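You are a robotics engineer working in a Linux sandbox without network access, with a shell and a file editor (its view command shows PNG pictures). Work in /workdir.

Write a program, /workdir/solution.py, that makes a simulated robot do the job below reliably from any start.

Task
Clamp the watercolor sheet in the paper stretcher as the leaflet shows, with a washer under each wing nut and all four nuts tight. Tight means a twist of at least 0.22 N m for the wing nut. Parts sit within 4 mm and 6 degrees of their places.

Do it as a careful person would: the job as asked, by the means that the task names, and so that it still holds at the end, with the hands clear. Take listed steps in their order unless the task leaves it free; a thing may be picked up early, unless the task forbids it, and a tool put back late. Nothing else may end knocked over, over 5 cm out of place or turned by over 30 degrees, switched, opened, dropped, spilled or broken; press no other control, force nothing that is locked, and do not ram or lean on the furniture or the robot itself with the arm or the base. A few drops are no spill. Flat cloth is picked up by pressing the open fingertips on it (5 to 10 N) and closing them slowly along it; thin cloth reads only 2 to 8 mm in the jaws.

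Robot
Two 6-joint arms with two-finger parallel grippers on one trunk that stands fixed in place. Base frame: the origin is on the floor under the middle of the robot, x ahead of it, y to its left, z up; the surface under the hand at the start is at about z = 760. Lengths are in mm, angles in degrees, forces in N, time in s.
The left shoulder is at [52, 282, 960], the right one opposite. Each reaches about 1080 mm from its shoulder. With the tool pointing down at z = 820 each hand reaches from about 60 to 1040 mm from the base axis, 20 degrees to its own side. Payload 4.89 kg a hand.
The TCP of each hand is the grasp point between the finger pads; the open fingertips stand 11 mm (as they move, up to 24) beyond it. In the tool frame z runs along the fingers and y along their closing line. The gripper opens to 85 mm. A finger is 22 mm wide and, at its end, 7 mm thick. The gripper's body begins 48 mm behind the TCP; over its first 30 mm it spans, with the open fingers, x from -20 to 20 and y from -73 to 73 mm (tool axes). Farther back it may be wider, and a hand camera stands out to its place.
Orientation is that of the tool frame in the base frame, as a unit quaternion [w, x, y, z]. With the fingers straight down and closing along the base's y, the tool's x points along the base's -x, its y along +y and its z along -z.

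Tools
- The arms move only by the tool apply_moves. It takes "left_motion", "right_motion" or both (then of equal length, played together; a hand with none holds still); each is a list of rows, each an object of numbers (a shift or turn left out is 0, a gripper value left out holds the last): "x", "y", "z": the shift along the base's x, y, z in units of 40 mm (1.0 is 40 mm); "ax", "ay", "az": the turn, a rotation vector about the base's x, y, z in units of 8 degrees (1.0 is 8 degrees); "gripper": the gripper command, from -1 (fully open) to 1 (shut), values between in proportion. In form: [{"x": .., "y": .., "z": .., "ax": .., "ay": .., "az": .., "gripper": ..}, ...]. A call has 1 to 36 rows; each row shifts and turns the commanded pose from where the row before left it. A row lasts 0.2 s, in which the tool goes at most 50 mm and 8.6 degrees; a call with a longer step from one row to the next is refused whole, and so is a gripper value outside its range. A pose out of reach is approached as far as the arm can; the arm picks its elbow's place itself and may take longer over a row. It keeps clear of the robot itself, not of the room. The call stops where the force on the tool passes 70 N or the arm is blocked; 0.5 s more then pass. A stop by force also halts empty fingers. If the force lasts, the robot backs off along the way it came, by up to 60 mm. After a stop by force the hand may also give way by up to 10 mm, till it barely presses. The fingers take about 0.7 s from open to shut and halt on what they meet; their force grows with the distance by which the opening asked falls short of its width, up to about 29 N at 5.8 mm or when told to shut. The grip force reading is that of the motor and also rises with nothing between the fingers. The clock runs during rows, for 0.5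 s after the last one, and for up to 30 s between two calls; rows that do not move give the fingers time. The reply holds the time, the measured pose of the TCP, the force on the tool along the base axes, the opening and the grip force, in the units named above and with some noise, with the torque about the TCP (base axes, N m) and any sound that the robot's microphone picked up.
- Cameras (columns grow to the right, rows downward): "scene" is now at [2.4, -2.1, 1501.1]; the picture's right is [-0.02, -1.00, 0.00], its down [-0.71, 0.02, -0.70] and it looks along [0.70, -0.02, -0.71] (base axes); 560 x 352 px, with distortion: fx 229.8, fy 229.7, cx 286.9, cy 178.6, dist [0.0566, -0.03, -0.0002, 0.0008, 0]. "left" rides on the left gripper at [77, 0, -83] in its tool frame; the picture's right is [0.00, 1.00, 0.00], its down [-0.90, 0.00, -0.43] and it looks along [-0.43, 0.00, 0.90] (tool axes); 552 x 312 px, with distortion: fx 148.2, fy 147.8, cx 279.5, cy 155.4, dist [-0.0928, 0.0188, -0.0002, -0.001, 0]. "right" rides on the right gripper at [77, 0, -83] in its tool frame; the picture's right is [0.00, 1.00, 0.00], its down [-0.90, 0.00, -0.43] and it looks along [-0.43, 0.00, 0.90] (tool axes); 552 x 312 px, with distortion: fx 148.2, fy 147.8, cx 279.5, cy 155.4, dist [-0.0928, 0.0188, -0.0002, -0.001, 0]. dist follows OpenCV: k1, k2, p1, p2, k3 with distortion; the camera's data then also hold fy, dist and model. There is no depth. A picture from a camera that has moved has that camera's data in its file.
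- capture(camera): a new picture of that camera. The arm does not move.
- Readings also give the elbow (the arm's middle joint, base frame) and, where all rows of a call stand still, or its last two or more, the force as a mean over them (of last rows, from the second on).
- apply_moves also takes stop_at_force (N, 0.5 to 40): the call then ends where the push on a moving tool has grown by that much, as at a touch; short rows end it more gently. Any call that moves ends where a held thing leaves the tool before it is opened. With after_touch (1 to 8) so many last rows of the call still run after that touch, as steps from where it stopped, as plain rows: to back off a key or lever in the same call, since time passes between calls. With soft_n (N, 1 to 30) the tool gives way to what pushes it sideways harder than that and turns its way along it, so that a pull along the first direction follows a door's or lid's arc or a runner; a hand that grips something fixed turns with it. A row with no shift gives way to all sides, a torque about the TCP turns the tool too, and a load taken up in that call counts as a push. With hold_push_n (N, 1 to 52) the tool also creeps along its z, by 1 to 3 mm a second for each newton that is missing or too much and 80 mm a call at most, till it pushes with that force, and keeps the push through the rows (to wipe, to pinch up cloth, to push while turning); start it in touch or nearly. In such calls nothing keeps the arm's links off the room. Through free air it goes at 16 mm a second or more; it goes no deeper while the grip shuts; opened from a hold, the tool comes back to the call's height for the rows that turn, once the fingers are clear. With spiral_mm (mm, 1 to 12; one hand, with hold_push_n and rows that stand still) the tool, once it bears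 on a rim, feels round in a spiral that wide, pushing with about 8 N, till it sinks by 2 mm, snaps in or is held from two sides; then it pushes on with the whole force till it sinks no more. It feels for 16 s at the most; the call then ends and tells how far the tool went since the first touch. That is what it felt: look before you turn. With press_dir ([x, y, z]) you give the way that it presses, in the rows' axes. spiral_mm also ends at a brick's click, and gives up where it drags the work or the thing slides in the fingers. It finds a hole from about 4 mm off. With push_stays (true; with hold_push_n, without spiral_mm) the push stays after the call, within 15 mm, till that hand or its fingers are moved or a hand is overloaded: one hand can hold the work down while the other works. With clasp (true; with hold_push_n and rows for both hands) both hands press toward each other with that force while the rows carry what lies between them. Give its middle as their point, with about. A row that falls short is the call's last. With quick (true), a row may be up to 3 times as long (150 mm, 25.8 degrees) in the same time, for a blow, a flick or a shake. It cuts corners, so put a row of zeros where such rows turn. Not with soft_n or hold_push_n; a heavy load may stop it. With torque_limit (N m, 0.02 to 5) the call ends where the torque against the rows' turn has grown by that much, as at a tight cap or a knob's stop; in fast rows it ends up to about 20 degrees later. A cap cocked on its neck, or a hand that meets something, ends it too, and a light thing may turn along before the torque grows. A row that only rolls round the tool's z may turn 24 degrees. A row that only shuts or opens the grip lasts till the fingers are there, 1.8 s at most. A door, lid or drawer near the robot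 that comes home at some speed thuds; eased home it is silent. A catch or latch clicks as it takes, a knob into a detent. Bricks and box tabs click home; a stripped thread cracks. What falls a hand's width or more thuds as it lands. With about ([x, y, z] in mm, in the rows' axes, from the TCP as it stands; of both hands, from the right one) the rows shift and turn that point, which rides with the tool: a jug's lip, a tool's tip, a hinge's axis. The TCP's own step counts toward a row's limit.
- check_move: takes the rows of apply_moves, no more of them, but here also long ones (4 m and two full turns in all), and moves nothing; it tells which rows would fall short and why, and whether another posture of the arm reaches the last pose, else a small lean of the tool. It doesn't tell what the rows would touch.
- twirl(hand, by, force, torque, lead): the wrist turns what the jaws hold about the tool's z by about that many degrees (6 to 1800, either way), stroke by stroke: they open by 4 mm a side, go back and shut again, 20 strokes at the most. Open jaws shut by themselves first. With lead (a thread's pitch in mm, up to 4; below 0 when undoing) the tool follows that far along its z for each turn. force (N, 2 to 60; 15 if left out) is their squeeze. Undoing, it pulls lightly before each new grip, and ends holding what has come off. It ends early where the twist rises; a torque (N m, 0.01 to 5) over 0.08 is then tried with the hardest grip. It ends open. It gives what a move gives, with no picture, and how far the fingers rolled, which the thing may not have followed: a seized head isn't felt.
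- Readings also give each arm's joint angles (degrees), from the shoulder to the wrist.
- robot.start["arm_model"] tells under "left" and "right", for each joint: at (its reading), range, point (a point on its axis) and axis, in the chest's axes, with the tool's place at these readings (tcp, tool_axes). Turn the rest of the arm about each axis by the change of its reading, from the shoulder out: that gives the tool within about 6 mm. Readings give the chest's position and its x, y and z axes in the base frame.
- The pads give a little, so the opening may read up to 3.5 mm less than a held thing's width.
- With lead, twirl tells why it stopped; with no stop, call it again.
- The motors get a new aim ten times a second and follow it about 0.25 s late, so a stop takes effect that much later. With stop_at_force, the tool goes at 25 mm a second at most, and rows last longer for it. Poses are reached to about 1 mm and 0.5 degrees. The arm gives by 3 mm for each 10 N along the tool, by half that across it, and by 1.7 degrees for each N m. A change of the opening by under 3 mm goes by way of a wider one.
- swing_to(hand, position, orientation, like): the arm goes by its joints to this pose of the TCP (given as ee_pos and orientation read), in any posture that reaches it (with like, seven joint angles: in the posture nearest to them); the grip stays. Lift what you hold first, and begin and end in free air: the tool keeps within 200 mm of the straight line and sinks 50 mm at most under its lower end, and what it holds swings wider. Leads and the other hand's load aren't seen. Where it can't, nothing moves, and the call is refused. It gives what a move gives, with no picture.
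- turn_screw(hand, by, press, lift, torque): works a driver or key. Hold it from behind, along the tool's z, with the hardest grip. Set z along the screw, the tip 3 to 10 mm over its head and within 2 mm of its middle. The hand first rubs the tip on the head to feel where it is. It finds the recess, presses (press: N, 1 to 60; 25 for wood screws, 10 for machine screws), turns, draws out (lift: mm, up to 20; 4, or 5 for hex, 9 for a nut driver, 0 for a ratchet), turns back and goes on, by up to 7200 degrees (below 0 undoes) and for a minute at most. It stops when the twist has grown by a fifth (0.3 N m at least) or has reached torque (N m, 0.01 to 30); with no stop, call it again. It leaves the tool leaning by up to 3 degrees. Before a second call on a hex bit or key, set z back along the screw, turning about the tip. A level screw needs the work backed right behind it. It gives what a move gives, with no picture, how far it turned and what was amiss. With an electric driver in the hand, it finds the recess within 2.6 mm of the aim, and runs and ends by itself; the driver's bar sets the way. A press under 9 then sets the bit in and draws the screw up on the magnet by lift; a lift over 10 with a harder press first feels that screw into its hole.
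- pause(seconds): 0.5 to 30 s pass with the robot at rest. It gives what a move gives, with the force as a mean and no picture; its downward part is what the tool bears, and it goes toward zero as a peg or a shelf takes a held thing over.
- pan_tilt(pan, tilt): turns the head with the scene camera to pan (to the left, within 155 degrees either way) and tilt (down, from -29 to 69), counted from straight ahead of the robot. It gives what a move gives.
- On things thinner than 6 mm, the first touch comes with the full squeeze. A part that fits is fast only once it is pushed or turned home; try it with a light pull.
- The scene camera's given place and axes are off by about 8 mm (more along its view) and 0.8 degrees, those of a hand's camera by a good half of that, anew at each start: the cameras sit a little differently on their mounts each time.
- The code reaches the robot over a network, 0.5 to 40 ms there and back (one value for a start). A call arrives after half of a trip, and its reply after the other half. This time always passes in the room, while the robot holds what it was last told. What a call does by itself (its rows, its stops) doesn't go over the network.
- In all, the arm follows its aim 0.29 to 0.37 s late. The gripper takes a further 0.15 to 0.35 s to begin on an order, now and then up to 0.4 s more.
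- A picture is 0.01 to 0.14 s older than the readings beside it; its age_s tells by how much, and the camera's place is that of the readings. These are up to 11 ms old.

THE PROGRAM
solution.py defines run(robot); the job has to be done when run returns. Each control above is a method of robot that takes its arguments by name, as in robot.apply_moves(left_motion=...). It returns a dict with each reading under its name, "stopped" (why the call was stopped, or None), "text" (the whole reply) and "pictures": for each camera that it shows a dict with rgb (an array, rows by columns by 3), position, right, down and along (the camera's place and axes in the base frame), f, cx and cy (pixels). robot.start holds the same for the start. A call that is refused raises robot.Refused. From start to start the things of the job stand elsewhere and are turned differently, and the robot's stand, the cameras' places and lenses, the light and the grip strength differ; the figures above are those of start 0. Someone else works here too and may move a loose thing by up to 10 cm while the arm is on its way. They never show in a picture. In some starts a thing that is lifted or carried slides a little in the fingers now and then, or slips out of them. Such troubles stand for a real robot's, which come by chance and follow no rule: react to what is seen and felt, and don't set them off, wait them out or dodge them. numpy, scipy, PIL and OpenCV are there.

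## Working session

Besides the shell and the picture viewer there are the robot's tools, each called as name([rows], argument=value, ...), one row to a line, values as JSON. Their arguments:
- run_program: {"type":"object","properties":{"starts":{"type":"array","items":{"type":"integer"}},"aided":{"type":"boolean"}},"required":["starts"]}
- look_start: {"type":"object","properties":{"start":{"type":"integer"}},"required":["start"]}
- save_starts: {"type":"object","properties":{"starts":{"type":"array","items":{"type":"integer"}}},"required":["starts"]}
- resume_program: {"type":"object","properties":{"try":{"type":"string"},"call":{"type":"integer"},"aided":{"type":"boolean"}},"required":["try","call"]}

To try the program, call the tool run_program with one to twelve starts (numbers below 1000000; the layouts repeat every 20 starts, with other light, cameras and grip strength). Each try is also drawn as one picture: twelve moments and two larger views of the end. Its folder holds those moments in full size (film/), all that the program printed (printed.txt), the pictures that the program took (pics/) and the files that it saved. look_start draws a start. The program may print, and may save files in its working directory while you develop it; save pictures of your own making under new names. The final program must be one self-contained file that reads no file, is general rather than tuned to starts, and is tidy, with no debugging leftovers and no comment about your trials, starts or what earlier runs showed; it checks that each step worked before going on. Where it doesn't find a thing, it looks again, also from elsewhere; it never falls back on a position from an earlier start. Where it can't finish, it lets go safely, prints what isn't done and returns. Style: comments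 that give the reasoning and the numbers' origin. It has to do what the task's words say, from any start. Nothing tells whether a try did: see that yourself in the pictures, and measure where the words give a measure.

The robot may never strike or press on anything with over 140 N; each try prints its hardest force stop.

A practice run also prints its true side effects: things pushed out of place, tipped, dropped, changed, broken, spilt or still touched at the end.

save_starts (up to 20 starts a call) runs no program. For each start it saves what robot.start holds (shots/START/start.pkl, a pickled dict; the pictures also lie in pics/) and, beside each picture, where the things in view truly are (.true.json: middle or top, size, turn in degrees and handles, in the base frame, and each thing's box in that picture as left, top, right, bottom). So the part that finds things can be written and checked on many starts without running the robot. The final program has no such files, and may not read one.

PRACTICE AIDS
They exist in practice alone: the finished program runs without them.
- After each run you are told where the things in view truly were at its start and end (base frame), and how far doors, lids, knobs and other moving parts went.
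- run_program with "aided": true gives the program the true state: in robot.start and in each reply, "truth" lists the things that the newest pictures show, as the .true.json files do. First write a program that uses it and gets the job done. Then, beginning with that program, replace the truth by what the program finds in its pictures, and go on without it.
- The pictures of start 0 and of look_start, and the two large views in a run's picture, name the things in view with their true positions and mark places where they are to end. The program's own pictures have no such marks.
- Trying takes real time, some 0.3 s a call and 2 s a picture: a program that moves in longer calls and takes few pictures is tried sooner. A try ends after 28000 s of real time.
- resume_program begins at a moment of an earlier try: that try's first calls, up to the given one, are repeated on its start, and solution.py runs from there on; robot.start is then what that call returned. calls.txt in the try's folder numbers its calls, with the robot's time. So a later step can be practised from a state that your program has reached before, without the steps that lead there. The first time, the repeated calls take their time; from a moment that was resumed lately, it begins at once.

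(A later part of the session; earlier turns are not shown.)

```bash
cd /workdir && cat src/d_motion.py src/e_place.py
```

```text
# ------------------------------------------------------------------------------------------
# Moving
# ------------------------------------------------------------------------------------------
STEP, SPIN = 45.0, 8.0          # per row, a little under the robot's 50 mm and 8.6 degrees
TRAVEL_Z = TABLE_Z + 108.0      # TCP height at which the tips and a held part clear a fitted nut
MAX_ROWS = 36
MARGIN = 15.0                   # so much of the arm's stretch is kept in reserve


class Unfinished(Exception):
    """A step cannot be done."""


class Setback(Exception):
    """A try at a step has failed; it has to begin again with a new look."""


class Blocked(Setback):
    """Something is in the way of the empty hand."""


def row(shift=(0, 0, 0), spin=(0, 0, 0)):
    """One row of apply_moves, whose units are 40 mm and 8 degrees."""
    values = np.r_[np.divide(shift, 40.0), np.divide(spin, 8.0)]
    return dict(zip(("x", "y", "z", "ax", "ay", "az"), map(float, values)))


def grip_row(opening):
    return {"gripper": float(1 - 2 * np.clip(opening / FULL_OPENING, 0, 1))}


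def roll_rows(angle, step=22.5):
    """Rows that turn an upright tool about the vertical; such rows may be 24 degrees long."""
    count = max(1, int(np.ceil(abs(angle) / step)))
    return [row(spin=UP * angle / count) for _ in range(count)]


def tool_yaw(pose):
    """The heading from the hand's camera to its fingers."""
    return heading(-pose.R[:, 0])


def rows_between(start, goal, step=STEP, count=1):
    shift, spin = goal.p - start.p, rotvec(goal.R @ start.R.T)
    count = max(count, int(np.ceil(max(np.linalg.norm(shift) / step, np.linalg.norm(spin) / SPIN))))
    return [row(shift / count, spin / count) for _ in range(count)]


def eye(place, yaw=0.0, tilt=0.0):
    """The tool pose that puts the hand's camera at a place; at tilt 25 it looks straight down."""
    R = downward(yaw, tilt)
    return Pose(place - R @ CAMERA_IN_TOOL, R)


class Rig:
    """The robot and its latest readings."""

    def __init__(self, robot):
        self.robot, self.state = robot, robot.start
        self.left, self.right = Hand(self, "left", 1), Hand(self, "right", -1)

    def call(self, control, **arguments):
        """Returns why the call was stopped, or None."""
        try:
            self.state = getattr(self.robot, control)(**arguments)
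        except self.robot.Refused as refusal:
            raise Setback(f"{control} was refused: {refusal}")
        return self.state["stopped"]

    def move_both(self, left, right):
        """Both hands go straight to their goals through free air."""
        count = max(len(rows_between(self.left.pose, left)), len(rows_between(self.right.pose, right)))
        self.call("apply_moves", left_motion=rows_between(self.left.pose, left, count=count),
                  right_motion=rows_between(self.right.pose, right, count=count))


class Hand:
    """One arm.  Every move starts from the measured pose, so errors do not add up."""

    def __init__(self, rig, name, side):
        self.rig, self.name, self.side = rig, name, side
        self.shoulder = vec(60, 420 * side, 960)        # where the arm's first two axes cross
        self.mount, self.cast = np.zeros(6), None
        self.load = None
        self.wall = np.inf                              # the x that the hand has to stay short of

    def reading(self, what):
        return np.array(self.rig.state[f"{self.name}_{what}"], float)

    @property
    def pose(self):
        return Pose(self.reading("ee_pos"), Rotation.from_quat(np.roll(self.reading("orientation"), -1)).as_matrix())

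    @property
    def opening(self):
        return float(self.reading("grip_width"))

    def bearing(self, place):
        """The heading of the arm's plane, which passes 134 mm beside the wrist.

        With the fingers down it is also the tool's yaw in the middle of the wrist's 350 degrees.
        """
        out = place - self.shoulder
        return heading(out) + self.side * np.degrees(np.arcsin(134 / max(np.hypot(*out[:2]), 134)))

    def spare(self, pose):
        """How much farther the arm could stretch at this pose; the lengths are those of its arm_model."""
        wrist = pose(-242 * UP)
        across = toward(self.bearing(wrist) + 90)
        span = wrist + 100 * unit(np.cross(across, pose.R[:, 2])) - self.shoulder
        return 817 - np.linalg.norm(span - across * (span @ across))

    def reaches(self, place):
        return self.spare(Pose((*place[:2], TRAVEL_Z), downward())) >= MARGIN

    def within_reach(self, pose):
        """The pose, drawn back from the wall and toward the shoulder as far as is needed."""
        pose = pose.moved(vec(min(0.0, self.wall - 40 - pose.p[0])))
        while self.spare(pose) < MARGIN:
            pose = pose.moved(5 * unit(self.shoulder - pose.p))
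        return pose

    def clears_wall(self, pose):
        """Whether the gripper's body and its camera do."""
        return pose(np.r_[box((-20, 20), (-73, 73), (-48,)), [CAMERA_IN_TOOL]])[:, 0].max() < self.wall

    def wound(self, pose):
        """The tool's yaw, counted so that it does not jump within the wrist's range."""
        return self.bearing(pose.p) + wrap(tool_yaw(pose) - self.bearing(pose.p))

    @property
    def roll_left(self):
        """How far the upright tool may still turn clockwise, with 25 degrees to spare."""
        return self.wound(self.pose) - self.bearing(self.pose.p) + 150

    def look(self):
        picture = self.rig.robot.capture(camera=self.name)["pictures"][self.name]
        return View(picture, self.mount, self.cast, self.pose, self.opening)

    def play(self, rows, **options):
        for first in range(0, len(rows), MAX_ROWS):
            motion = {f"{self.name}_motion": rows[first:first + MAX_ROWS]}
            stopped = self.rig.call("apply_moves", **motion, **options)
            if stopped:
                return stopped
        return None

    def move(self, *goals, step=STEP, opening=None, **options):
        poses = [self.pose, *goals]
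        rows = [r for a, b in zip(poses, poses[1:]) for r in rows_between(a, b, step)]
        if opening is not None:
            rows[0].update(grip_row(opening))
        return self.play(rows, **options)

    def shift(self, by, **options):
        return self.move(self.pose.moved(by), **options)

    def grip(self, opening):
        self.play([grip_row(opening)])

    def lift(self):
        """The upward force on the tool as a mean over a second, which leaves 0.3 N of noise."""
        self.play([row()] * 6)
        return self.reading("force")[2]

    def unhindered(self, stopped):
        if stopped:
            raise (Setback if self.load else Blocked)(f"the {self.name} hand was stopped: {stopped}")

    def go(self, *goals, **options):
        """A move through free air, which has to arrive with whatever is held."""
        self.unhindered(self.move(*goals, **options))
        if np.linalg.norm(self.pose.p - goals[-1].p) > 25:
            raise Setback(f"the {self.name} hand cannot reach {goals[-1].p.round()}")
        if self.load and not self.holding:
            raise Setback(f"the {self.load.shape.name} has slipped out of the fingers")

    @property
    def holding(self):
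        return self.load is not None and self.opening > 0.6 * self.load.width

    def travel(self, goal, opening=None):
        """Up, across and down, so that nothing on the table is in the way."""
        if self.pose.p[2] < TRAVEL_Z - 3:
            self.go(self.pose.moved(UP * (TRAVEL_Z - self.pose.p[2])))
        here, over = self.pose, goal.moved(UP * max(0.0, TRAVEL_Z - goal.p[2]))
        first, last = self.wound(here), self.wound(goal)
        parts = int(abs(last - first) // 140) + 1       # the short way round might pass the wrist's stop
        way = [Pose(here.p + (over.p - here.p) * k / parts, downward(first + (last - first) * k / parts))
               for k in range(1, parts)]
        self.go(*way, over, *[goal] * int(goal.p[2] < TRAVEL_Z), opening=opening)

    def settle(self, goal, point=(0, 0, 0)):
        """Corrects the few millimetres by which a long move ends off, for a point that rides with the tool.

        The arm reaches poses in steps of about 1 mm and 0.6 degrees; less than half a step is left alone.
        """
        for _ in range(5):
            here = self.pose
            spin = rotvec(goal.R @ here.R.T)
            spin *= np.abs(spin) > 0.35
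            shift = goal(point) - here.moved(0, spin)(point)
            shift *= np.abs(shift) > (0.6, 0.6, 1.0)
            if not (spin.any() or shift.any()):
                return
            count = max(3, len(rows_between(here, here.moved(shift, spin), 10)))
            self.unhindered(self.play([row(shift / count, spin / count) for _ in range(count)], stop_at_force=6))
        if np.linalg.norm(shift) > 3 or np.linalg.norm(spin) > 4:
            raise Setback(f"the {self.name} hand cannot reach {goal.p.round()}")

    def look_from(self, place, yaw=0.0, tilt=0.0, opening=None):
        self.travel(self.within_reach(eye(place, yaw, tilt)), opening)
        return self.look()


# ------------------------------------------------------------------------------------------
# The workplace: what is where
# ------------------------------------------------------------------------------------------
# Camera places (from the middle of the sheet's board), yaws and tilts.  They differ widely in yaw
# and tilt because the cameras are calibrated on them.
SURVEY = {"left": [((-70, 40, 240), 0, 0), ((-20, 30, 200), 80, 15), ((-20, 190, 200), -80, 0),
                   ((-90, 110, 150), 0, -25), ((-40, 0, 210), 0, 10)],
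          "right": [((-70, -480, 250), 0, 10), ((-70, -740, 250), 0, 10), ((-30, -790, 210), 80, 15),
                    ((-30, -660, 210), -80, 0), ((-100, -760, 150), 0, -25)]}
CLOTH_YS = {"left": (-220, 330), "right": (-950, -390)}
LEAFLET_X = 185.0                   # it stands upright behind the stretcher
WATCH_YS = (-380, -170, 60)         # along the washers' way, from their board to the far end of the stretcher
SEARCH_YS = {"left": (-100, 120), "right": (-320, -540, -760)}


class Workplace:
    """Knows the table, the stretcher and the loose parts, and looks again when they are not where they were."""

    def __init__(self, robot):
        self.rig = Rig(robot)
        self.left, self.right = self.rig.left, self.rig.right
        self.origin = self.base = None
        self.measured_by = None         # the hand whose camera has seen the stretcher since it was last touched
        self.fitted = []                # (shape, pose in the stretcher's frame)
        self.fallen = {}
        self.watched = []               # pictures of the washers' way from before each one was taken
        self.tried = []                 # where the fingers have gone for the present washer
        self.doubted = vec()            # where a part seemed to be gone at the last look before the grip
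        self.seen = {shape: [] for shape in (SHEET, SHORT_BAR, LONG_BAR, WASHER, NUT)}

    def first_views(self):
        yield from (View(self.rig.robot.start["pictures"][name]) for name in ("scene", "left"))
        for y, tilt in ((350, 0), (500, -10), (150, -10)):
            yield self.left.look_from(vec(520, y, 1120), 0, tilt)

    def survey(self):
        """Finds the sheet, which tells how the table is laid out, then calibrates and looks around."""
        sheets = (find_sheet([view], (400, 1050, -100, 750), TABLE_Z + REST_HEIGHT) for view in self.first_views())
        sheet = next((s for s in sheets if s is not None), None)
        if sheet is None:
            raise Unfinished("the sheet was not found")
        self.origin = origin = vec(sheet.p[0] - 36, sheet.p[1], TABLE_Z)
        self.left.wall = self.right.wall = origin[0] + LEAFLET_X
        views = {self.left: [], self.right: []}
        for stations in zip(SURVEY["left"], SURVEY["right"]):
            self.rig.move_both(*(eye(origin + place, yaw, tilt) for place, yaw, tilt in stations))
            for hand in views:
                views[hand].append(hand.look())
        for hand in views:
            area = (origin[0] - 170, origin[0] + 130, *(origin[1] + CLOTH_YS[hand.name]))
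            hand.mount = calibrate(views[hand], area)
            print(hand.name, hand.mount)  #D
            hand.cast = np.median([v.cast for v in views[hand]], 0)
            for view in views[hand]:
                view.cast = hand.cast
                view.set_mount(hand.mount)
        self.base = flat(origin - (0, 300, 0), 90)
        self.base = self.find_base(views[self.right][0]) or self.base
        self.seen[SHEET] = [sheet]
        washers = find_washers(views[self.left][:1], self.strip(-200, 200), [TABLE_Z + PEG_HEIGHT])
        self.seen[WASHER] = sorted(washers[:4], key=lambda p: p.p[1])
        bars = find_bars(views[self.right], self.strip(-1020, -150))
        for shape in BARS:
            self.seen[shape] = [p for _, s, p in bars if s is shape and not rolled_by(p)][:2]
        self.seen[NUT] = distinct(brass_spots(views[self.right], self.strip(-1020, -150)))[:5]
        print("base", self.base.p, self.base.yaw, {s.name: [p.p.round() for p in v] for s, v in self.seen.items()})  #D

    def strip(self, y_from, y_to):
        """The table from its front edge to the leaflet."""
        return self.origin[0] - 220, self.origin[0] + 180, self.origin[1] + y_from, self.origin[1] + y_to

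    def park(self, hand):
        rest = eye(self.origin + (-70, 200 if hand is self.left else -760, 230))
        if np.linalg.norm(hand.pose.p - rest.p) > 20:
            hand.travel(rest, FULL_OPENING)

    def other(self, hand):
        return self.left if hand is self.right else self.right

    def use(self, hand):
        """Gets the other hand out of this one's way."""
        self.park(self.other(hand))
        return hand

    def hand_for(self, place, target=None):
        """The hand on a part's side; on the stretcher, the other if only that can take it to its target."""
        y = place[1] - self.origin[1]
        hand = self.left if y > -160 else self.right
        if -480 < y < -120 and target is not None:
            hand = max(hand, self.other(hand), key=lambda h: h.reaches(place) and h.reaches(target))
        return self.use(hand)

    def cover(self, base):
        return [(shape, base * seat) for shape, seat in self.fitted]

    def refit_base(self, start, view, freedom, reaches):
        """The stretcher by its rim, or by the frame once the four bars hide most of that."""
        framed = sum(shape in BARS for shape, _ in self.fitted) == 4
        hidden = [] if framed else self.cover(start)
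        hidden += [(hand.load.shape, hand.pose * hand.load.held) for hand in (self.left, self.right) if hand.load]
        return fit(FRAME if framed else BASE, start, [view], freedom, reaches, hidden=hidden)

    def find_base(self, view):
        """Where it was, or else wherever wood shows: all over it, beside the sheet, or with the bars."""
        def refined(start, far=True):
            start = self.refit_base(start, view, ON_LEVEL, (8, 6, 4)) if far else start
            pose = self.refit_base(start, view, ON_LEVEL, (4, 2, 1.5))
            rim = view.project(outline(BASE, pose, view)[0])
            pose.quality *= ramp(sample(view.clear, rim[None]).mean(), 0.3, 0.7)     # one edge alone proves nothing
            return pose

        poses = [refined(self.base, far=False), refined(self.base)]
        if best_of(poses, 0.6) is None:
            for border in (np.inf, 12, 38):
                starts = patches([view], "wood", self.strip(-620, 20), TABLE_Z + SHEET_TOP, *BASE_SIZE[:2], 2, border)
                poses += [refined(facing(p.moved(-UP * SHEET_TOP), self.base.yaw)) for p in starts]
        print("  base fits", [(p.p[:2], round(p.yaw, 2), round(p.quality, 2)) for p in sorted(poses, key=lambda p: -p.quality)[:2]])  #D
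        # Something that has fallen onto it may hide half of its rim; that will do where it has not moved.
        return best_of([p for p in poses if p.quality > 0.45 or apart(p.p, self.base.p) < 3], 0.3)

    def see_base(self, hand):
        """Measures the stretcher from above, its length across the picture.  Returns the view.

        The camera stands 40 mm short of the middle, so that the fingers hide none of the studs.
        """
        for short, height in ((40, 260), (40, 260), (70, 340), (20, 220)):
            yaw = facing(self.base * flat((0, 0, 0), 90), 45 * hand.side).yaw
            view = hand.look_from(self.base(UP * height) - short * toward(yaw), yaw)
            base = self.find_base(view)
            if base is not None:
                stayed = apart(base.p, self.base.p) < 35 and abs(wrap(base.yaw - self.base.yaw)) < 25
                self.base = base
                if stayed:
                    self.measured_by = hand
                    return view
        raise Setback("the stretcher was not found")

    def know_base(self, hand):
        if self.measured_by is not hand:
            self.see_base(hand)

    def is_fitted(self, shape, pose):
        """A nut on any stud may be fast there, so it never counts as loose."""
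        if shape is NUT:
            return any(apart(self.base((*stud, 0)), pose.p) < 6 for stud in STUDS)
        return any(s is shape and apart(where.p, pose.p) < 10 for s, where in self.cover(self.base))

    def spot(self, shape, view):
        """Rough poses of the parts of one kind in a view, with how likely each is to be a loose one."""
        y = view.camera.p[1] - self.origin[1]
        area = self.strip(y - 280, y + 280)
        if shape is SHEET:
            found = [(p.quality, p) for p in [find_sheet([view], area, TABLE_Z + REST_HEIGHT)] if p is not None]
        elif shape is NUT:
            found = [(p.contrast, p) for p in brass_spots([view], area)]
        elif shape is WASHER:
            found = [(p.quality, p) for p in find_washers([view], area, LEVELS)]
        else:
            found = [(p.contrast, p) for p in bar_spots(shape, [view], area)]
        fitted = np.zeros(view.rgb.shape[:2], np.uint8)
        for other, where in self.cover(self.base)[1:]:          # all but the sheet
            fitted |= view.paint(other.solids, where, 4)
        shares = [sample(fitted, view.project(p(shape.spine))[None]).mean() for _, p in found]
        return [(score * (1 - 0.7 * share), p) for (score, p), share in zip(found, shares)]

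    def watch(self):
        """Pictures of the washers' way.  They are taken from the same places each time, so shadows stay alike."""
        hand = self.use(self.left)
        return [hand.look_from(self.origin + (-50, y, 240), 0, 10, FULL_OPENING) for y in WATCH_YS]

    def tries_at(self, place):
        return sum(apart(place, earlier) < 12 for earlier in self.tried)

    def strays(self, before, count):
        """A fallen washer is hard to tell from the white cloth or paper, but it changes the picture.

        So does an emptied peg, hence places count half for each time that the fingers have been there.
        """
        area = self.origin[[0, 0, 1, 1]] + (-150, 140, WATCH_YS[0] - 140, WATCH_YS[-1] + 200)
        spots = [p for p in changes(before, self.watch(), area, count + 4) if not self.is_fitted(WASHER, p)]
        print("  changes", [(p.p.round(), round(p.contrast, 3), self.tries_at(p.p)) for p in spots[:7]])  #D
        return sorted(spots, key=lambda p: -p.contrast / 2 ** self.tries_at(p.p))[:count]

    def expect(self, shape, pose, dropped=False):
        """Notes where to look first for a part.  One that fell may have bounced, so it is looked for from above."""
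        if dropped:
            self.fallen[shape] = vec(*pose.p[:2], TABLE_Z)
        else:
            self.seen[shape].insert(0, pose)

    def guesses(self, shape):
        """Where a loose part may be: where one fell or was seen, then what new pictures of the table show."""
        place = self.fallen.pop(shape, None)
        if shape is WASHER:
            yield from self.strays(self.watched[-1], 3) if self.tried else ()
        elif place is not None:
            view = self.hand_for(place).look_from(place + (-40, 0, 240), 0, 0, FULL_OPENING)
            yield from self.likeliest(shape, [(score - apart(p.p, place) / 400, p) for score, p in self.spot(shape, view)], 2)
        while self.seen[shape]:
            yield self.seen[shape].pop(0)
        if shape is WASHER:
            yield from self.strays(self.watched[0], 10)
        hands = (self.left, self.right) if shape in (SHEET, WASHER) else (self.right, self.left)
        for x, yaw, opening in ((-50, 0, FULL_OPENING), (-10, 70, 20)):
            for hand in hands:
                self.use(hand)
                found = []
                for y in SEARCH_YS[hand.name]:
                    view = hand.look_from(self.origin + (x, y - yaw * hand.side, 240), yaw * hand.side, 10, opening)
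                    found += self.spot(shape, view)
                yield from self.likeliest(shape, found, 4)

    def likeliest(self, shape, found, count):
        return distinct(p for _, p in sorted(found, key=lambda f: -f[0]) if not self.is_fitted(shape, p))[:count]

    def locate(self, shape, target=None):
        """The hand to use and the exact pose of a loose part, from close pictures by that hand."""
        inspect = {SHEET: self.inspect_sheet, WASHER: self.inspect_washer, NUT: self.inspect_nut}
        for guess in self.guesses(shape):
            hand = self.use(self.left) if shape is SHEET else self.hand_for(guess.p, target)
            try:
                pose = inspect.get(shape, self.inspect_bar)(hand, shape, guess)
            except Setback:
                continue
            print("locate", shape.name, guess.p, "->", pose and (pose.p, round(pose.yaw, 1), round(lean(pose.R[:, 2]), 1)))  #D
            if pose is not None and not self.is_fitted(shape, pose):
                self.expect(shape, pose)        # till it is in the hand
                return hand, pose
        raise Unfinished(f"no loose {shape.name} was found")

    def confirm(self, hand, shape, pose):
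        """A last look at whether a part is still there.  Where it is found at the same place again, that look errs."""
        again = fit(shape, pose, [hand.look()], (3, 3, 1, 0, 0, 3), (4, 2, 1.5))
        print("take", shape.name, again.p - pose.p, round(again.quality, 2))  #D
        if (again.quality < 0.25 or apart(again.p, pose.p) > 3) and apart(pose.p, self.doubted) > 3:
            self.doubted = pose.p
            raise Setback(f"the {shape.name} has been moved")

    def inspect_sheet(self, hand, shape, guess):
        views = [hand.look_from(guess.p + (-40, y, 200), 0, 10, FULL_OPENING) for y in (-40, 90)]
        return find_sheet(views, around(guess.p, 260), guess.p[2])

    def inspect_bar(self, hand, shape, guess):
        """Looks across it, which shows the way that its laps face, and then twice along it."""
        start = facing(flat(guess.p, guess.yaw), 0)
        aside = start.R[:, 1] * (-1 if start.R[0, 1] > 0 else 1)       # toward the robot, off the leaflet
        views = [hand.look_from(start(UP * 140) + 110 * aside, heading(-aside), -15, 40),
                 hand.look_from(start((-55, 0, 140)) + 120 * aside, start.yaw),
                 hand.look_from(start((-55, 0, 170)), start.yaw)]
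        return measure_bar(shape, start, views)

    def inspect_washer(self, hand, shape, guess):
        """On its peg it stands out from the grey board.  Elsewhere it takes more views, and more than a last look."""
        def views_from(*offsets):
            return [hand.look_from(guess.p + (x, y, 150), 0, 0, 32) for x, y in offsets]

        views = views_from((-20, -60), (-20, 0))
        pegged = min((p for p in find_washers(views, around(guess.p, 50), LEVELS)
                      if abs(p.p[2] - TABLE_Z - PEG_HEIGHT) < 1 and not self.tries_at(p.p)),
                     key=lambda p: apart(p.p, guess.p), default=None)
        if pegged is not None and apart(pegged.p, guess.p) < 16:
            return pegged
        stray = find_stray_washer(views + views_from((-110, 0), (-20, 90)), guess.p)
        if stray is None or self.tries_at(stray.p) > 2:
            return pegged
        self.doubted = stray.p
        return stray

    def nut_views(self, hand, place):
        return [hand.look_from(place + (-20, y, 150), 0, 0, 20) for y in (-90, 90, 0)]

    def inspect_nut(self, hand, shape, guess):
        views = self.nut_views(hand, guess.p)
        pose = find_nut(views, guess.p)
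        print("  nut", pose and (pose.p, round(pose.quality, 2), lean(pose.R[:, 2])))  #D
        if pose is None:
            return None
        # A free fit's lean is unsure by 10 degrees, so the nut stands unless that fits clearly worse.
        level = min(LEVELS, key=lambda z: abs(z - pose.p[2]))
        start = flat((*pose.p[:2], level if abs(level - pose.p[2]) < 4.5 else pose.p[2]), pose.yaw)
        upright = fit_nut([start], views, 1, (3, 3, 0, 0, 0, 5))
        return upright if upright.quality > pose.quality - 0.08 else pose
```

```bash
cd /workdir && sed -n 1,350p src/f_job.py
```

```text
# ------------------------------------------------------------------------------------------
# The job
# ------------------------------------------------------------------------------------------
PINCH = 14.0                    # how far the fingertips reach over the sheet's edge
NUT_TIPS = HUB_HEIGHT + 1.5     # the fingertips' height on a nut: on its wings, clear of the hub
WING_WIDTH = 3.6
CLEAR_OF_WINGS = 52.0           # the wings span 34 mm, and the nut may stand a little off the tool's axis
LEAD_IN = 0.7                   # half of the 1.4 mm that a nut sinks when its hole finds the stud
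PITCH = 0.8                     # a nut goes down 5.3 mm in its 6.6 turns
SNUG = 0.16                     # N m: over the 0.08 that a free nut takes
TIGHT = 0.31                    # N m: over the 0.22 asked by three times the sensor's noise
RIDING = 3.5                    # half of the 7 mm by which a lap that has not closed stands too high
LEANING = 15.0                  # a washer that lies flat can seem to lean by this much
TRIES = 10
# Where a bar goes from hand to hand: both arms reach it with level tools, and their wrists clear the table.
# With the bar along x they would pass through their singular pose.
MEETING = flat((580, -60, TABLE_Z + 240), 30)


def pinch_axes(pitch):
    """Tool axes for a level edge: fingers one above the other, pointing along x and down by pitch."""
    return turn((0, pitch, 0)) @ np.array([[0, 0, 1], [-1, 0, 0], [0, -1, 0]], float)


def from_above(tips, opening, tilt=0.0):
    """The tool in a part's frame, closing along the part's y with its fingertips at this point."""
    return Pose(tips, downward(0, tilt)) * Pose(-UP * fingertip(opening))


NUT_GRASP = from_above(UP * NUT_TIPS, WING_WIDTH)


class Load:
    """What a hand holds: its pose in the tool's frame, and the way back to where it was taken."""

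    def __init__(self, shape, held, taken_at, width, opening):
        self.shape, self.held, self.width, self.opening = shape, held, width, opening
        self.way = [taken_at]
        self.on_stud = False


class Job(Workplace):
    def persist(self, step, *arguments):
        """Tries a step again after a slip or a miss."""
        for attempt in range(TRIES):
            try:
                return step(*arguments, attempt)
            except Setback as setback:
                print("SETBACK", setback)  #D
                reason = setback
                self.let_go()
        raise Unfinished(reason)

    def let_go(self):
        """Puts what is still held back where it was taken, and raises the hands."""
        self.measured_by = None
        for hand in (self.left, self.right):
            try:
                if hand.holding and (not hand.load.on_stud or self.draw_off(hand)):
                    self.put_back(hand)
            except Setback:
                if hand.holding:
                    hand.shift(UP * (TABLE_Z - hand.pose.p[2]), step=4, stop_at_force=4)
            if hand.load:
                self.expect(hand.load.shape, hand.pose * hand.load.held, dropped=not hand.holding)
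                self.release(hand)
            if hand.pose.p[2] < TRAVEL_Z - 3:
                hand.shift(-25 * hand.pose.R[:, 2], step=8)
                hand.shift(UP * max(0.0, TRAVEL_Z - hand.pose.p[2]))

    def put_back(self, hand):
        taken_at, *way = hand.load.way
        if hand.load.shape is SHEET:        # it has to leave the studs the way it came
            for pose in way[::-1]:
                hand.go(pose, step=15)
        else:
            hand.travel(taken_at.moved(UP * 25))
        hand.move(taken_at, step=4, stop_at_force=5)

    def draw_off(self, hand):
        """Lifts the load off its stud, unless it is fast there and the stretcher would come along.

        A corner of the stretcher weighs 2.5 N or more, a bar under 0.7 N.
        """
        for rise in (4, 14):
            hand.shift(UP * rise, step=2)
            if hand.lift() < -1.8:
                hand.shift(-UP * (rise + 2), step=2, stop_at_force=5)
                return False
        hand.load.on_stud = False
        return True

    def release(self, hand):
        opening, hand.load = hand.load.opening, None
        hand.grip(opening)

    def take(self, hand, shape, pose, goal, width, opening, slack):
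        """Grips a part with the tool at `goal` and lifts it.

        The fingers may land on something beside the part, up to `slack` short of the goal.
        """
        hover = goal * Pose(-UP * 30)
        hand.travel(hover.moved(UP * max(0.0, TRAVEL_Z - 20 - hover.p[2])), opening)     # the tips clear a fitted nut
        hand.go(hover, stop_at_force=6)
        self.confirm(hand, shape, pose)
        hand.settle(goal * Pose(-UP * 14))
        if hand.move(goal, step=4, stop_at_force=5):
            hand.shift(UP * 1.0)
            if lean(-goal.R[:, 2]) > 15 and opening > width + 8:     # the lower finger has met the table
                hand.grip(width + 4)
                if hand.move(goal, step=2, stop_at_force=5):
                    hand.shift(UP * 1.0)
        elif shape is NUT:                  # it will be turned about the tool's axis
            hand.settle(goal)
        if np.linalg.norm(hand.pose.p - goal.p) > slack:
            raise Blocked(f"the fingers do not get down beside the {shape.name}")
        hand.grip(0)
        least = width - 4.5 if shape is WASHER else 0.6 * width     # an empty peg is over half as wide as a washer
        if not least < hand.opening < width + 3:
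            hand.grip(opening)
            raise Setback(f"the fingers did not get hold of the {shape.name}")
        # The pads centre the part between them and square it up; along them it stays as it lay.
        held = Pose((hand.pose.inverse() * pose).p * (1, 0, 1), goal.R.T @ pose.R)
        hand.load = Load(shape, held, hand.pose, width, opening)
        self.seen[shape].pop(0)
        hand.go(hand.pose.moved(UP * 25), step=10)

    # ---------------------------------------------------------------------------- the sheet
    def lay_sheet(self, attempt):
        """The left hand pinches an edge; the right one's camera watches from above the stretcher."""
        if not (attempt and self.sheet_is_on()):
            hand, sheet = self.locate(SHEET)
            if apart(sheet.p, self.base.p) < 250:
                self.park(hand)
            self.see_base(self.right)
            # x runs from the pinched edge into the sheet, and across the stretcher from the left.
            across = flat((0, 0, 0), 90 * (abs(wrap(self.base.yaw, 180)) < 45))
            self.pinch_sheet(hand, facing(sheet * across, -45) * across.inverse(), across)
            self.hang_sheet(hand, across)
            if not self.sheet_is_on():
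                raise Setback("the sheet does not lie flat on the stretcher")
        self.fitted.append((SHEET, Pose(UP * BASE_SIZE[2])))

    def sheet_is_on(self):
        """Whether all four holes are well down their studs.  It lies flat unless that fits clearly worse."""
        view = self.see_base(self.use(self.right))
        lying, free = (fit(SHEET, self.base * Pose(UP * BASE_SIZE[2]), [view], freedom)
                       for freedom in ((2, 2, 0, 0, 0, 1), (5, 5, 5, 3, 3, 3)))
        sheet = lying if lying.quality > free.quality - 0.1 else free
        holes = (self.base.inverse() * sheet)(np.c_[STUDS, np.zeros(4)])
        print("  holes", np.abs(holes[:, :2] - STUDS).max().round(1), holes[:, 2], round(lying.quality, 2), round(free.quality, 2))  #D
        if sheet.quality < 0.35:
            return False
        self.expect(SHEET, sheet)
        return np.abs(holes[:, :2] - STUDS).max() < 5 and holes[:, 2].max() < BASE_SIZE[2] + 12

    def pinch_sheet(self, hand, sheet, across):
        """Takes the edge that overhangs the rest.  The tool must point down by 36 degrees to clear the table."""
        half = np.abs(across.R[:, 0]) @ SHEET_SIZE / 2
        edge = flat((sheet * across)((PINCH / 2 - half, 0, 0.4)), (sheet * across).yaw)

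        def pinching(pitch):
            return edge * Pose(R=pinch_axes(pitch)) * Pose(-UP * (fingertip(0) - PINCH / 2))

        grasp = pinching(36).moved(UP * 1.0)
        hand.travel(grasp.moved(-40 * grasp.R[:, 2] + 20 * UP), 14)
        self.confirm(hand, SHEET, sheet)
        hand.settle(grasp.moved(-25 * grasp.R[:, 2]))
        hand.move(grasp, stop_at_force=5)
        if np.linalg.norm(hand.pose.p - grasp.p) > 5:
            raise Setback("the lower finger does not get under the sheet")
        hand.grip(0)
        if hand.opening < 0.5:
            hand.grip(14)
            raise Setback("the fingers did not get hold of the sheet")
        # The sheet lies flat between the pads as soon as it is off its rest.
        held = pinching(0).inverse() * edge * Pose((half - PINCH / 2, 0, -0.4))
        hand.load = Load(SHEET, held * across.inverse(), hand.pose, SHEET_SIZE[2], 16)
        self.seen[SHEET].pop(0)
        for pitch, height, step in ((30, 30, 8), (15, 90, 20)):
            hand.load.way.append(pinching(pitch).moved(UP * height))
            hand.go(hand.load.way[-1], step=step)

    def hang_sheet(self, hand, across):
        """Hooks the far holes over their studs, then lowers the near ones over theirs."""
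        load, base = hand.load, facing(self.base * across, -90)
        half, stud = np.abs(across.R[:, 0]) @ SHEET_SIZE / 2, np.abs(across.R[:2, 0]) @ STUDS[0]
        held, pinch = load.held * across, Pose((PINCH / 2 - half, 0, 0))
        self.measured_by = None

        def measured(expected, freedom):
            """The pads fix the sheet's plane, but it may have turned or slid between them."""
            view = self.right.look()
            starts = [expected * pinch * flat((0, 0, 0), yaw) * pinch.inverse() for yaw in (0, -8, 8)]
            pose = best_of([fit(SHEET, p * across.inverse(), [view], freedom, (10, 6, 4, 2, 1.5), p.R)
                            for p in starts], 0.0)
            print("  sheet", round(pose.quality, 2), round(pose.holes, 2), base.inverse()(pose.p), rotvec(base.R.T @ pose.R @ across.R))  #D
            if pose.quality < 0.3:
                raise Setback("the sheet is not where the hand should have it")
            return pose * across

        def carrying(height):
            """The tool with the sheet's far end down by 16 degrees, its far holes this high over the studs."""
            return base * Pose((stud, 0, STUD_TOP + height), turn((0, 16, 0))) * Pose((-stud, 0, 0)) * held.inverse()

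        def lying(pitch, back):
            """The sheet with its far edge on the base, drawn back so that the near holes meet their studs."""
            return base * Pose((half - back, 0, BASE_SIZE[2] - 1), turn((0, pitch, 0))) * Pose((-half, 0, 0))

        def prying(pitch, back):
            """The tool for that pose of the sheet, at 34 degrees so that its body clears the table."""
            return lying(pitch, back) * pinch * Pose(R=turn((0, 34 - pitch, 0))) * pinch.inverse() * held.inverse()

        load.way.append(carrying(18))
        hand.go(carrying(18), step=25)
        for attempt in range(4):
            for height in (8, 4):
                held = hand.pose.inverse() * measured(hand.pose * held, (6, 6, 1.5, 0.5, 0.7, 4))
                hand.settle(carrying(height), held((stud, 0, 0)))
            hooked = carrying(BASE_SIZE[2] - STUD_TOP + 2.5)
            hand.move(hooked, step=5, stop_at_force=3)
            far_holes = base.inverse()(measured(hand.pose * held, (6, 6, 5, 1, 4, 4))((stud, 0, 0)))
            print("  far holes", far_holes, hand.pose.p[2] - hooked.p[2])  #D
            if far_holes[2] < BASE_SIZE[2] + 14 and hand.pose.p[2] < hooked.p[2] + 10:
                break
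            hand.go(carrying(12), step=8)
        else:
            raise Setback("the sheet's far holes do not go over their studs")

        over = np.degrees(np.arcsin((STUD_TOP - BASE_SIZE[2] + 5) / (half + stud)))
        low = np.degrees(np.arcsin(15 / (2 * half - PINCH)))     # room for the lower finger
        load.way += [hooked, prying(16, 0)]
        hand.go(prying(16, 0), prying(over, 2.5), step=4)
        for along, beside in ((0, 0), (0, 0), (-2, 0), (2, 0), (0, 1.5), (0, -1.5)):
            near_holes = base.inverse()(measured(lying(over, 2.5), (4, 4, 1.5, 0.5, 1, 2))((-stud, 0, 0)))
            beside += (hand.pose.p - prying(over, 2.5).p) @ base.R[:, 1] - near_holes[1]
            aside = base.R @ (along, beside, 0)
            hand.settle(prying(over, 2.5).moved(aside), held(pinch.p))
            down = prying(low, 3).moved(aside)
            hand.move(prying((over + low) / 2, 3).moved(aside), down, step=2, stop_at_force=5)
            print("  near holes", near_holes, aside, hand.pose.p[2] - down.p[2])  #D
            if hand.pose.p[2] < down.p[2] + 6:
                self.release(hand)
                hand.shift(-25 * base.R[:, 0], step=8)
                return
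            hand.go(prying(over, 2.5).moved(aside), step=4)
        raise Setback("the sheet's near holes do not go over their studs")

    # ------------------------------------------------------------- bars, washers and nuts
    def grasp_for(self, hand, pose, seat, tips, width):
        """The tool's pose on a part: upright, or leaning as little as it takes to reach both places."""
        def spare(grasp):
            return min(hand.spare((where * grasp).moved(UP * 55)) for where in (pose, self.base * seat))

        grasps = [from_above(tips, width, tilt) for tilt in (0, -10, 10, -20, 20)]
        return pose * max(grasps, key=lambda grasp: min(spare(grasp), MARGIN))

    def in_hand(self, hand, view):
        """A bar's pose in the fingers is plain to see; they hide too much of a nut."""
        load = hand.load
        if load.shape.holes:
            starts = [hand.pose * load.held * Pose((x, 0, 0), turn((0, pitch, 0)))
                      for x, pitch in ((0, 0), (0, -8), (0, 8), (-10, 0), (10, 0))]
            poses = [fit(load.shape, p, [view], (10, 1, 1, 0, 5, 0.5), (6, 4, 2, 1.5), p.R) for p in starts]
            pose = max(poses, key=lambda p: p.quality + 0.2 * p.holes + 0.03 * (p is poses[0]))
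            if pose.quality < 0.4:
                raise Setback(f"the {load.shape.name} does not sit well in the fingers")
            now = hand.pose.inverse() * pose
            print("  held", round(pose.quality, 2), now.p - load.held.p, rotvec(now.R @ load.held.R.T))  #D
            load.held = now

    def to_stud(self, hand, seat, depth):
        """Carries the load over its stud or studs and lowers it till it touches; short of `depth`, it feels round.

        `seat` is its place in the stretcher's frame.  Returns the tool's height with the load on the studs' tips.
        """
        load = hand.load

        def goal(height):
            rise = STUD_TOP - load.shape.mouth - seat.p[2] + height
            return (self.base * seat).moved(UP * rise) * load.held.inverse()

        for _ in range(2):
            self.know_base(hand)
            self.measured_by = None
            hand.travel(goal(30))
            view = hand.look()
            self.in_hand(hand, view)
            base = self.refit_base(self.base, view, (3, 3, 0, 0, 0, 1), (4, 2, 1.5))
            print("  hover base", round(base.quality, 2), (base.p - self.base.p)[:2], round(base.yaw - self.base.yaw, 2))  #D
            if base.quality > 0.3 and apart(base.p, self.base.p) < 2.5:     # nobody has moved it
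                self.base = flat((base.p + self.base.p) / 2, self.base.yaw)
                break
        hand.go(goal(8), stop_at_force=6)
        hand.settle(goal(3), load.held.p)
        off = hand.pose(load.held.p) - goal(3)(load.held.p)  #D
        load.on_stud, tips = True, goal(0).p[2]
        hand.shift(UP * (tips - 6 - hand.pose.p[2]), step=1.2, stop_at_force=4)
        print("DEPTH", load.shape.name, round(tips - hand.pose.p[2], 2), "off", off[:2])  #D
        if tips - hand.pose.p[2] < depth:
            hand.play([row()] * 3, hold_push_n=5, spiral_mm=4, press_dir=[0, 0, -1])
            print("SPIRAL", round(tips - hand.pose.p[2], 2), (hand.pose(load.held.p) - goal(3)(load.held.p))[:2])  #D
        return tips

    def slide_on(self, hand, seat, nudges):
        """Puts a bar or a washer over its studs, and lets go only once it is well down them.

        Before each push downward it is eased up and moved by the next of `nudges` (stretcher's axes).
        """
        # A washer may drop the last bit, and a long bar may ride 7 mm high on the short ones for now.
        slack = {SHORT_BAR: 2.5, WASHER: 4.5, LONG_BAR: 9.0}[hand.load.shape]
        for _ in range(3):
            tips = self.to_stud(hand, seat, 3.0)
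            seated = tips - (STUD_TOP - hand.load.shape.mouth - seat.p[2])
            for nudge in nudges if tips - hand.pose.p[2] > 3 else ():
                hand.shift(self.base.R @ nudge + UP * min(1.5, tips - 3.5 - hand.pose.p[2]), step=1.2)
                hand.shift(UP * (seated - 1 - hand.pose.p[2]), step=3, stop_at_force=10)
                print("SEATED", round(hand.pose.p[2] - seated, 2), hand.reading("force"))  #D
                if hand.pose.p[2] < seated + slack:
                    return self.release(hand)
            if not self.draw_off(hand):
                return self.release(hand)
        raise Setback(f"the {hand.load.shape.name} does not go down its stud")

    def push(self, hand, way):
        """Pushes the bar that the fingers meet on this way (stretcher's axes) against its studs, and comes back."""
        here, self.measured_by = hand.pose, None
        hand.shift(self.base.R @ way, step=1.2, stop_at_force=3)
        print("  push", (hand.pose.p - here.p) @ self.base.R, hand.reading("force"))  #D
        hand.move(here)

    def touch(self, hand, spot, yaw=0.0):
        """Lowers the shut fingertips to a spot in the stretcher's frame.  Returns how far short of it they stop."""
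        goal = flat(self.base(spot), yaw) * from_above(vec(), 0)
        hand.travel(goal.moved(UP * 35), 0)
        hand.settle(goal.moved(UP * 28))
        hand.move(goal.moved(-UP * 2), step=2, stop_at_force=3)
        return hand.pose.p[2] - goal.p[2]

    def close_lap(self, corner):
        """Feels whether a long bar is down at a corner (signs of x and y).  Returns how much too high it stays.

        One that rides on the short bar drops once both are pushed outward, and a little away from the corner.
        """
        top, inside = corner * vec(STUD_X - 32, STUD_Y, FRAME_TOP), corner * vec(STUD_X - 34, STUD_Y - 34, SHEET_TOP + 6)
        hand = self.hand_at(self.base(top))
        for pushes in range(4):
            if pushes:
```

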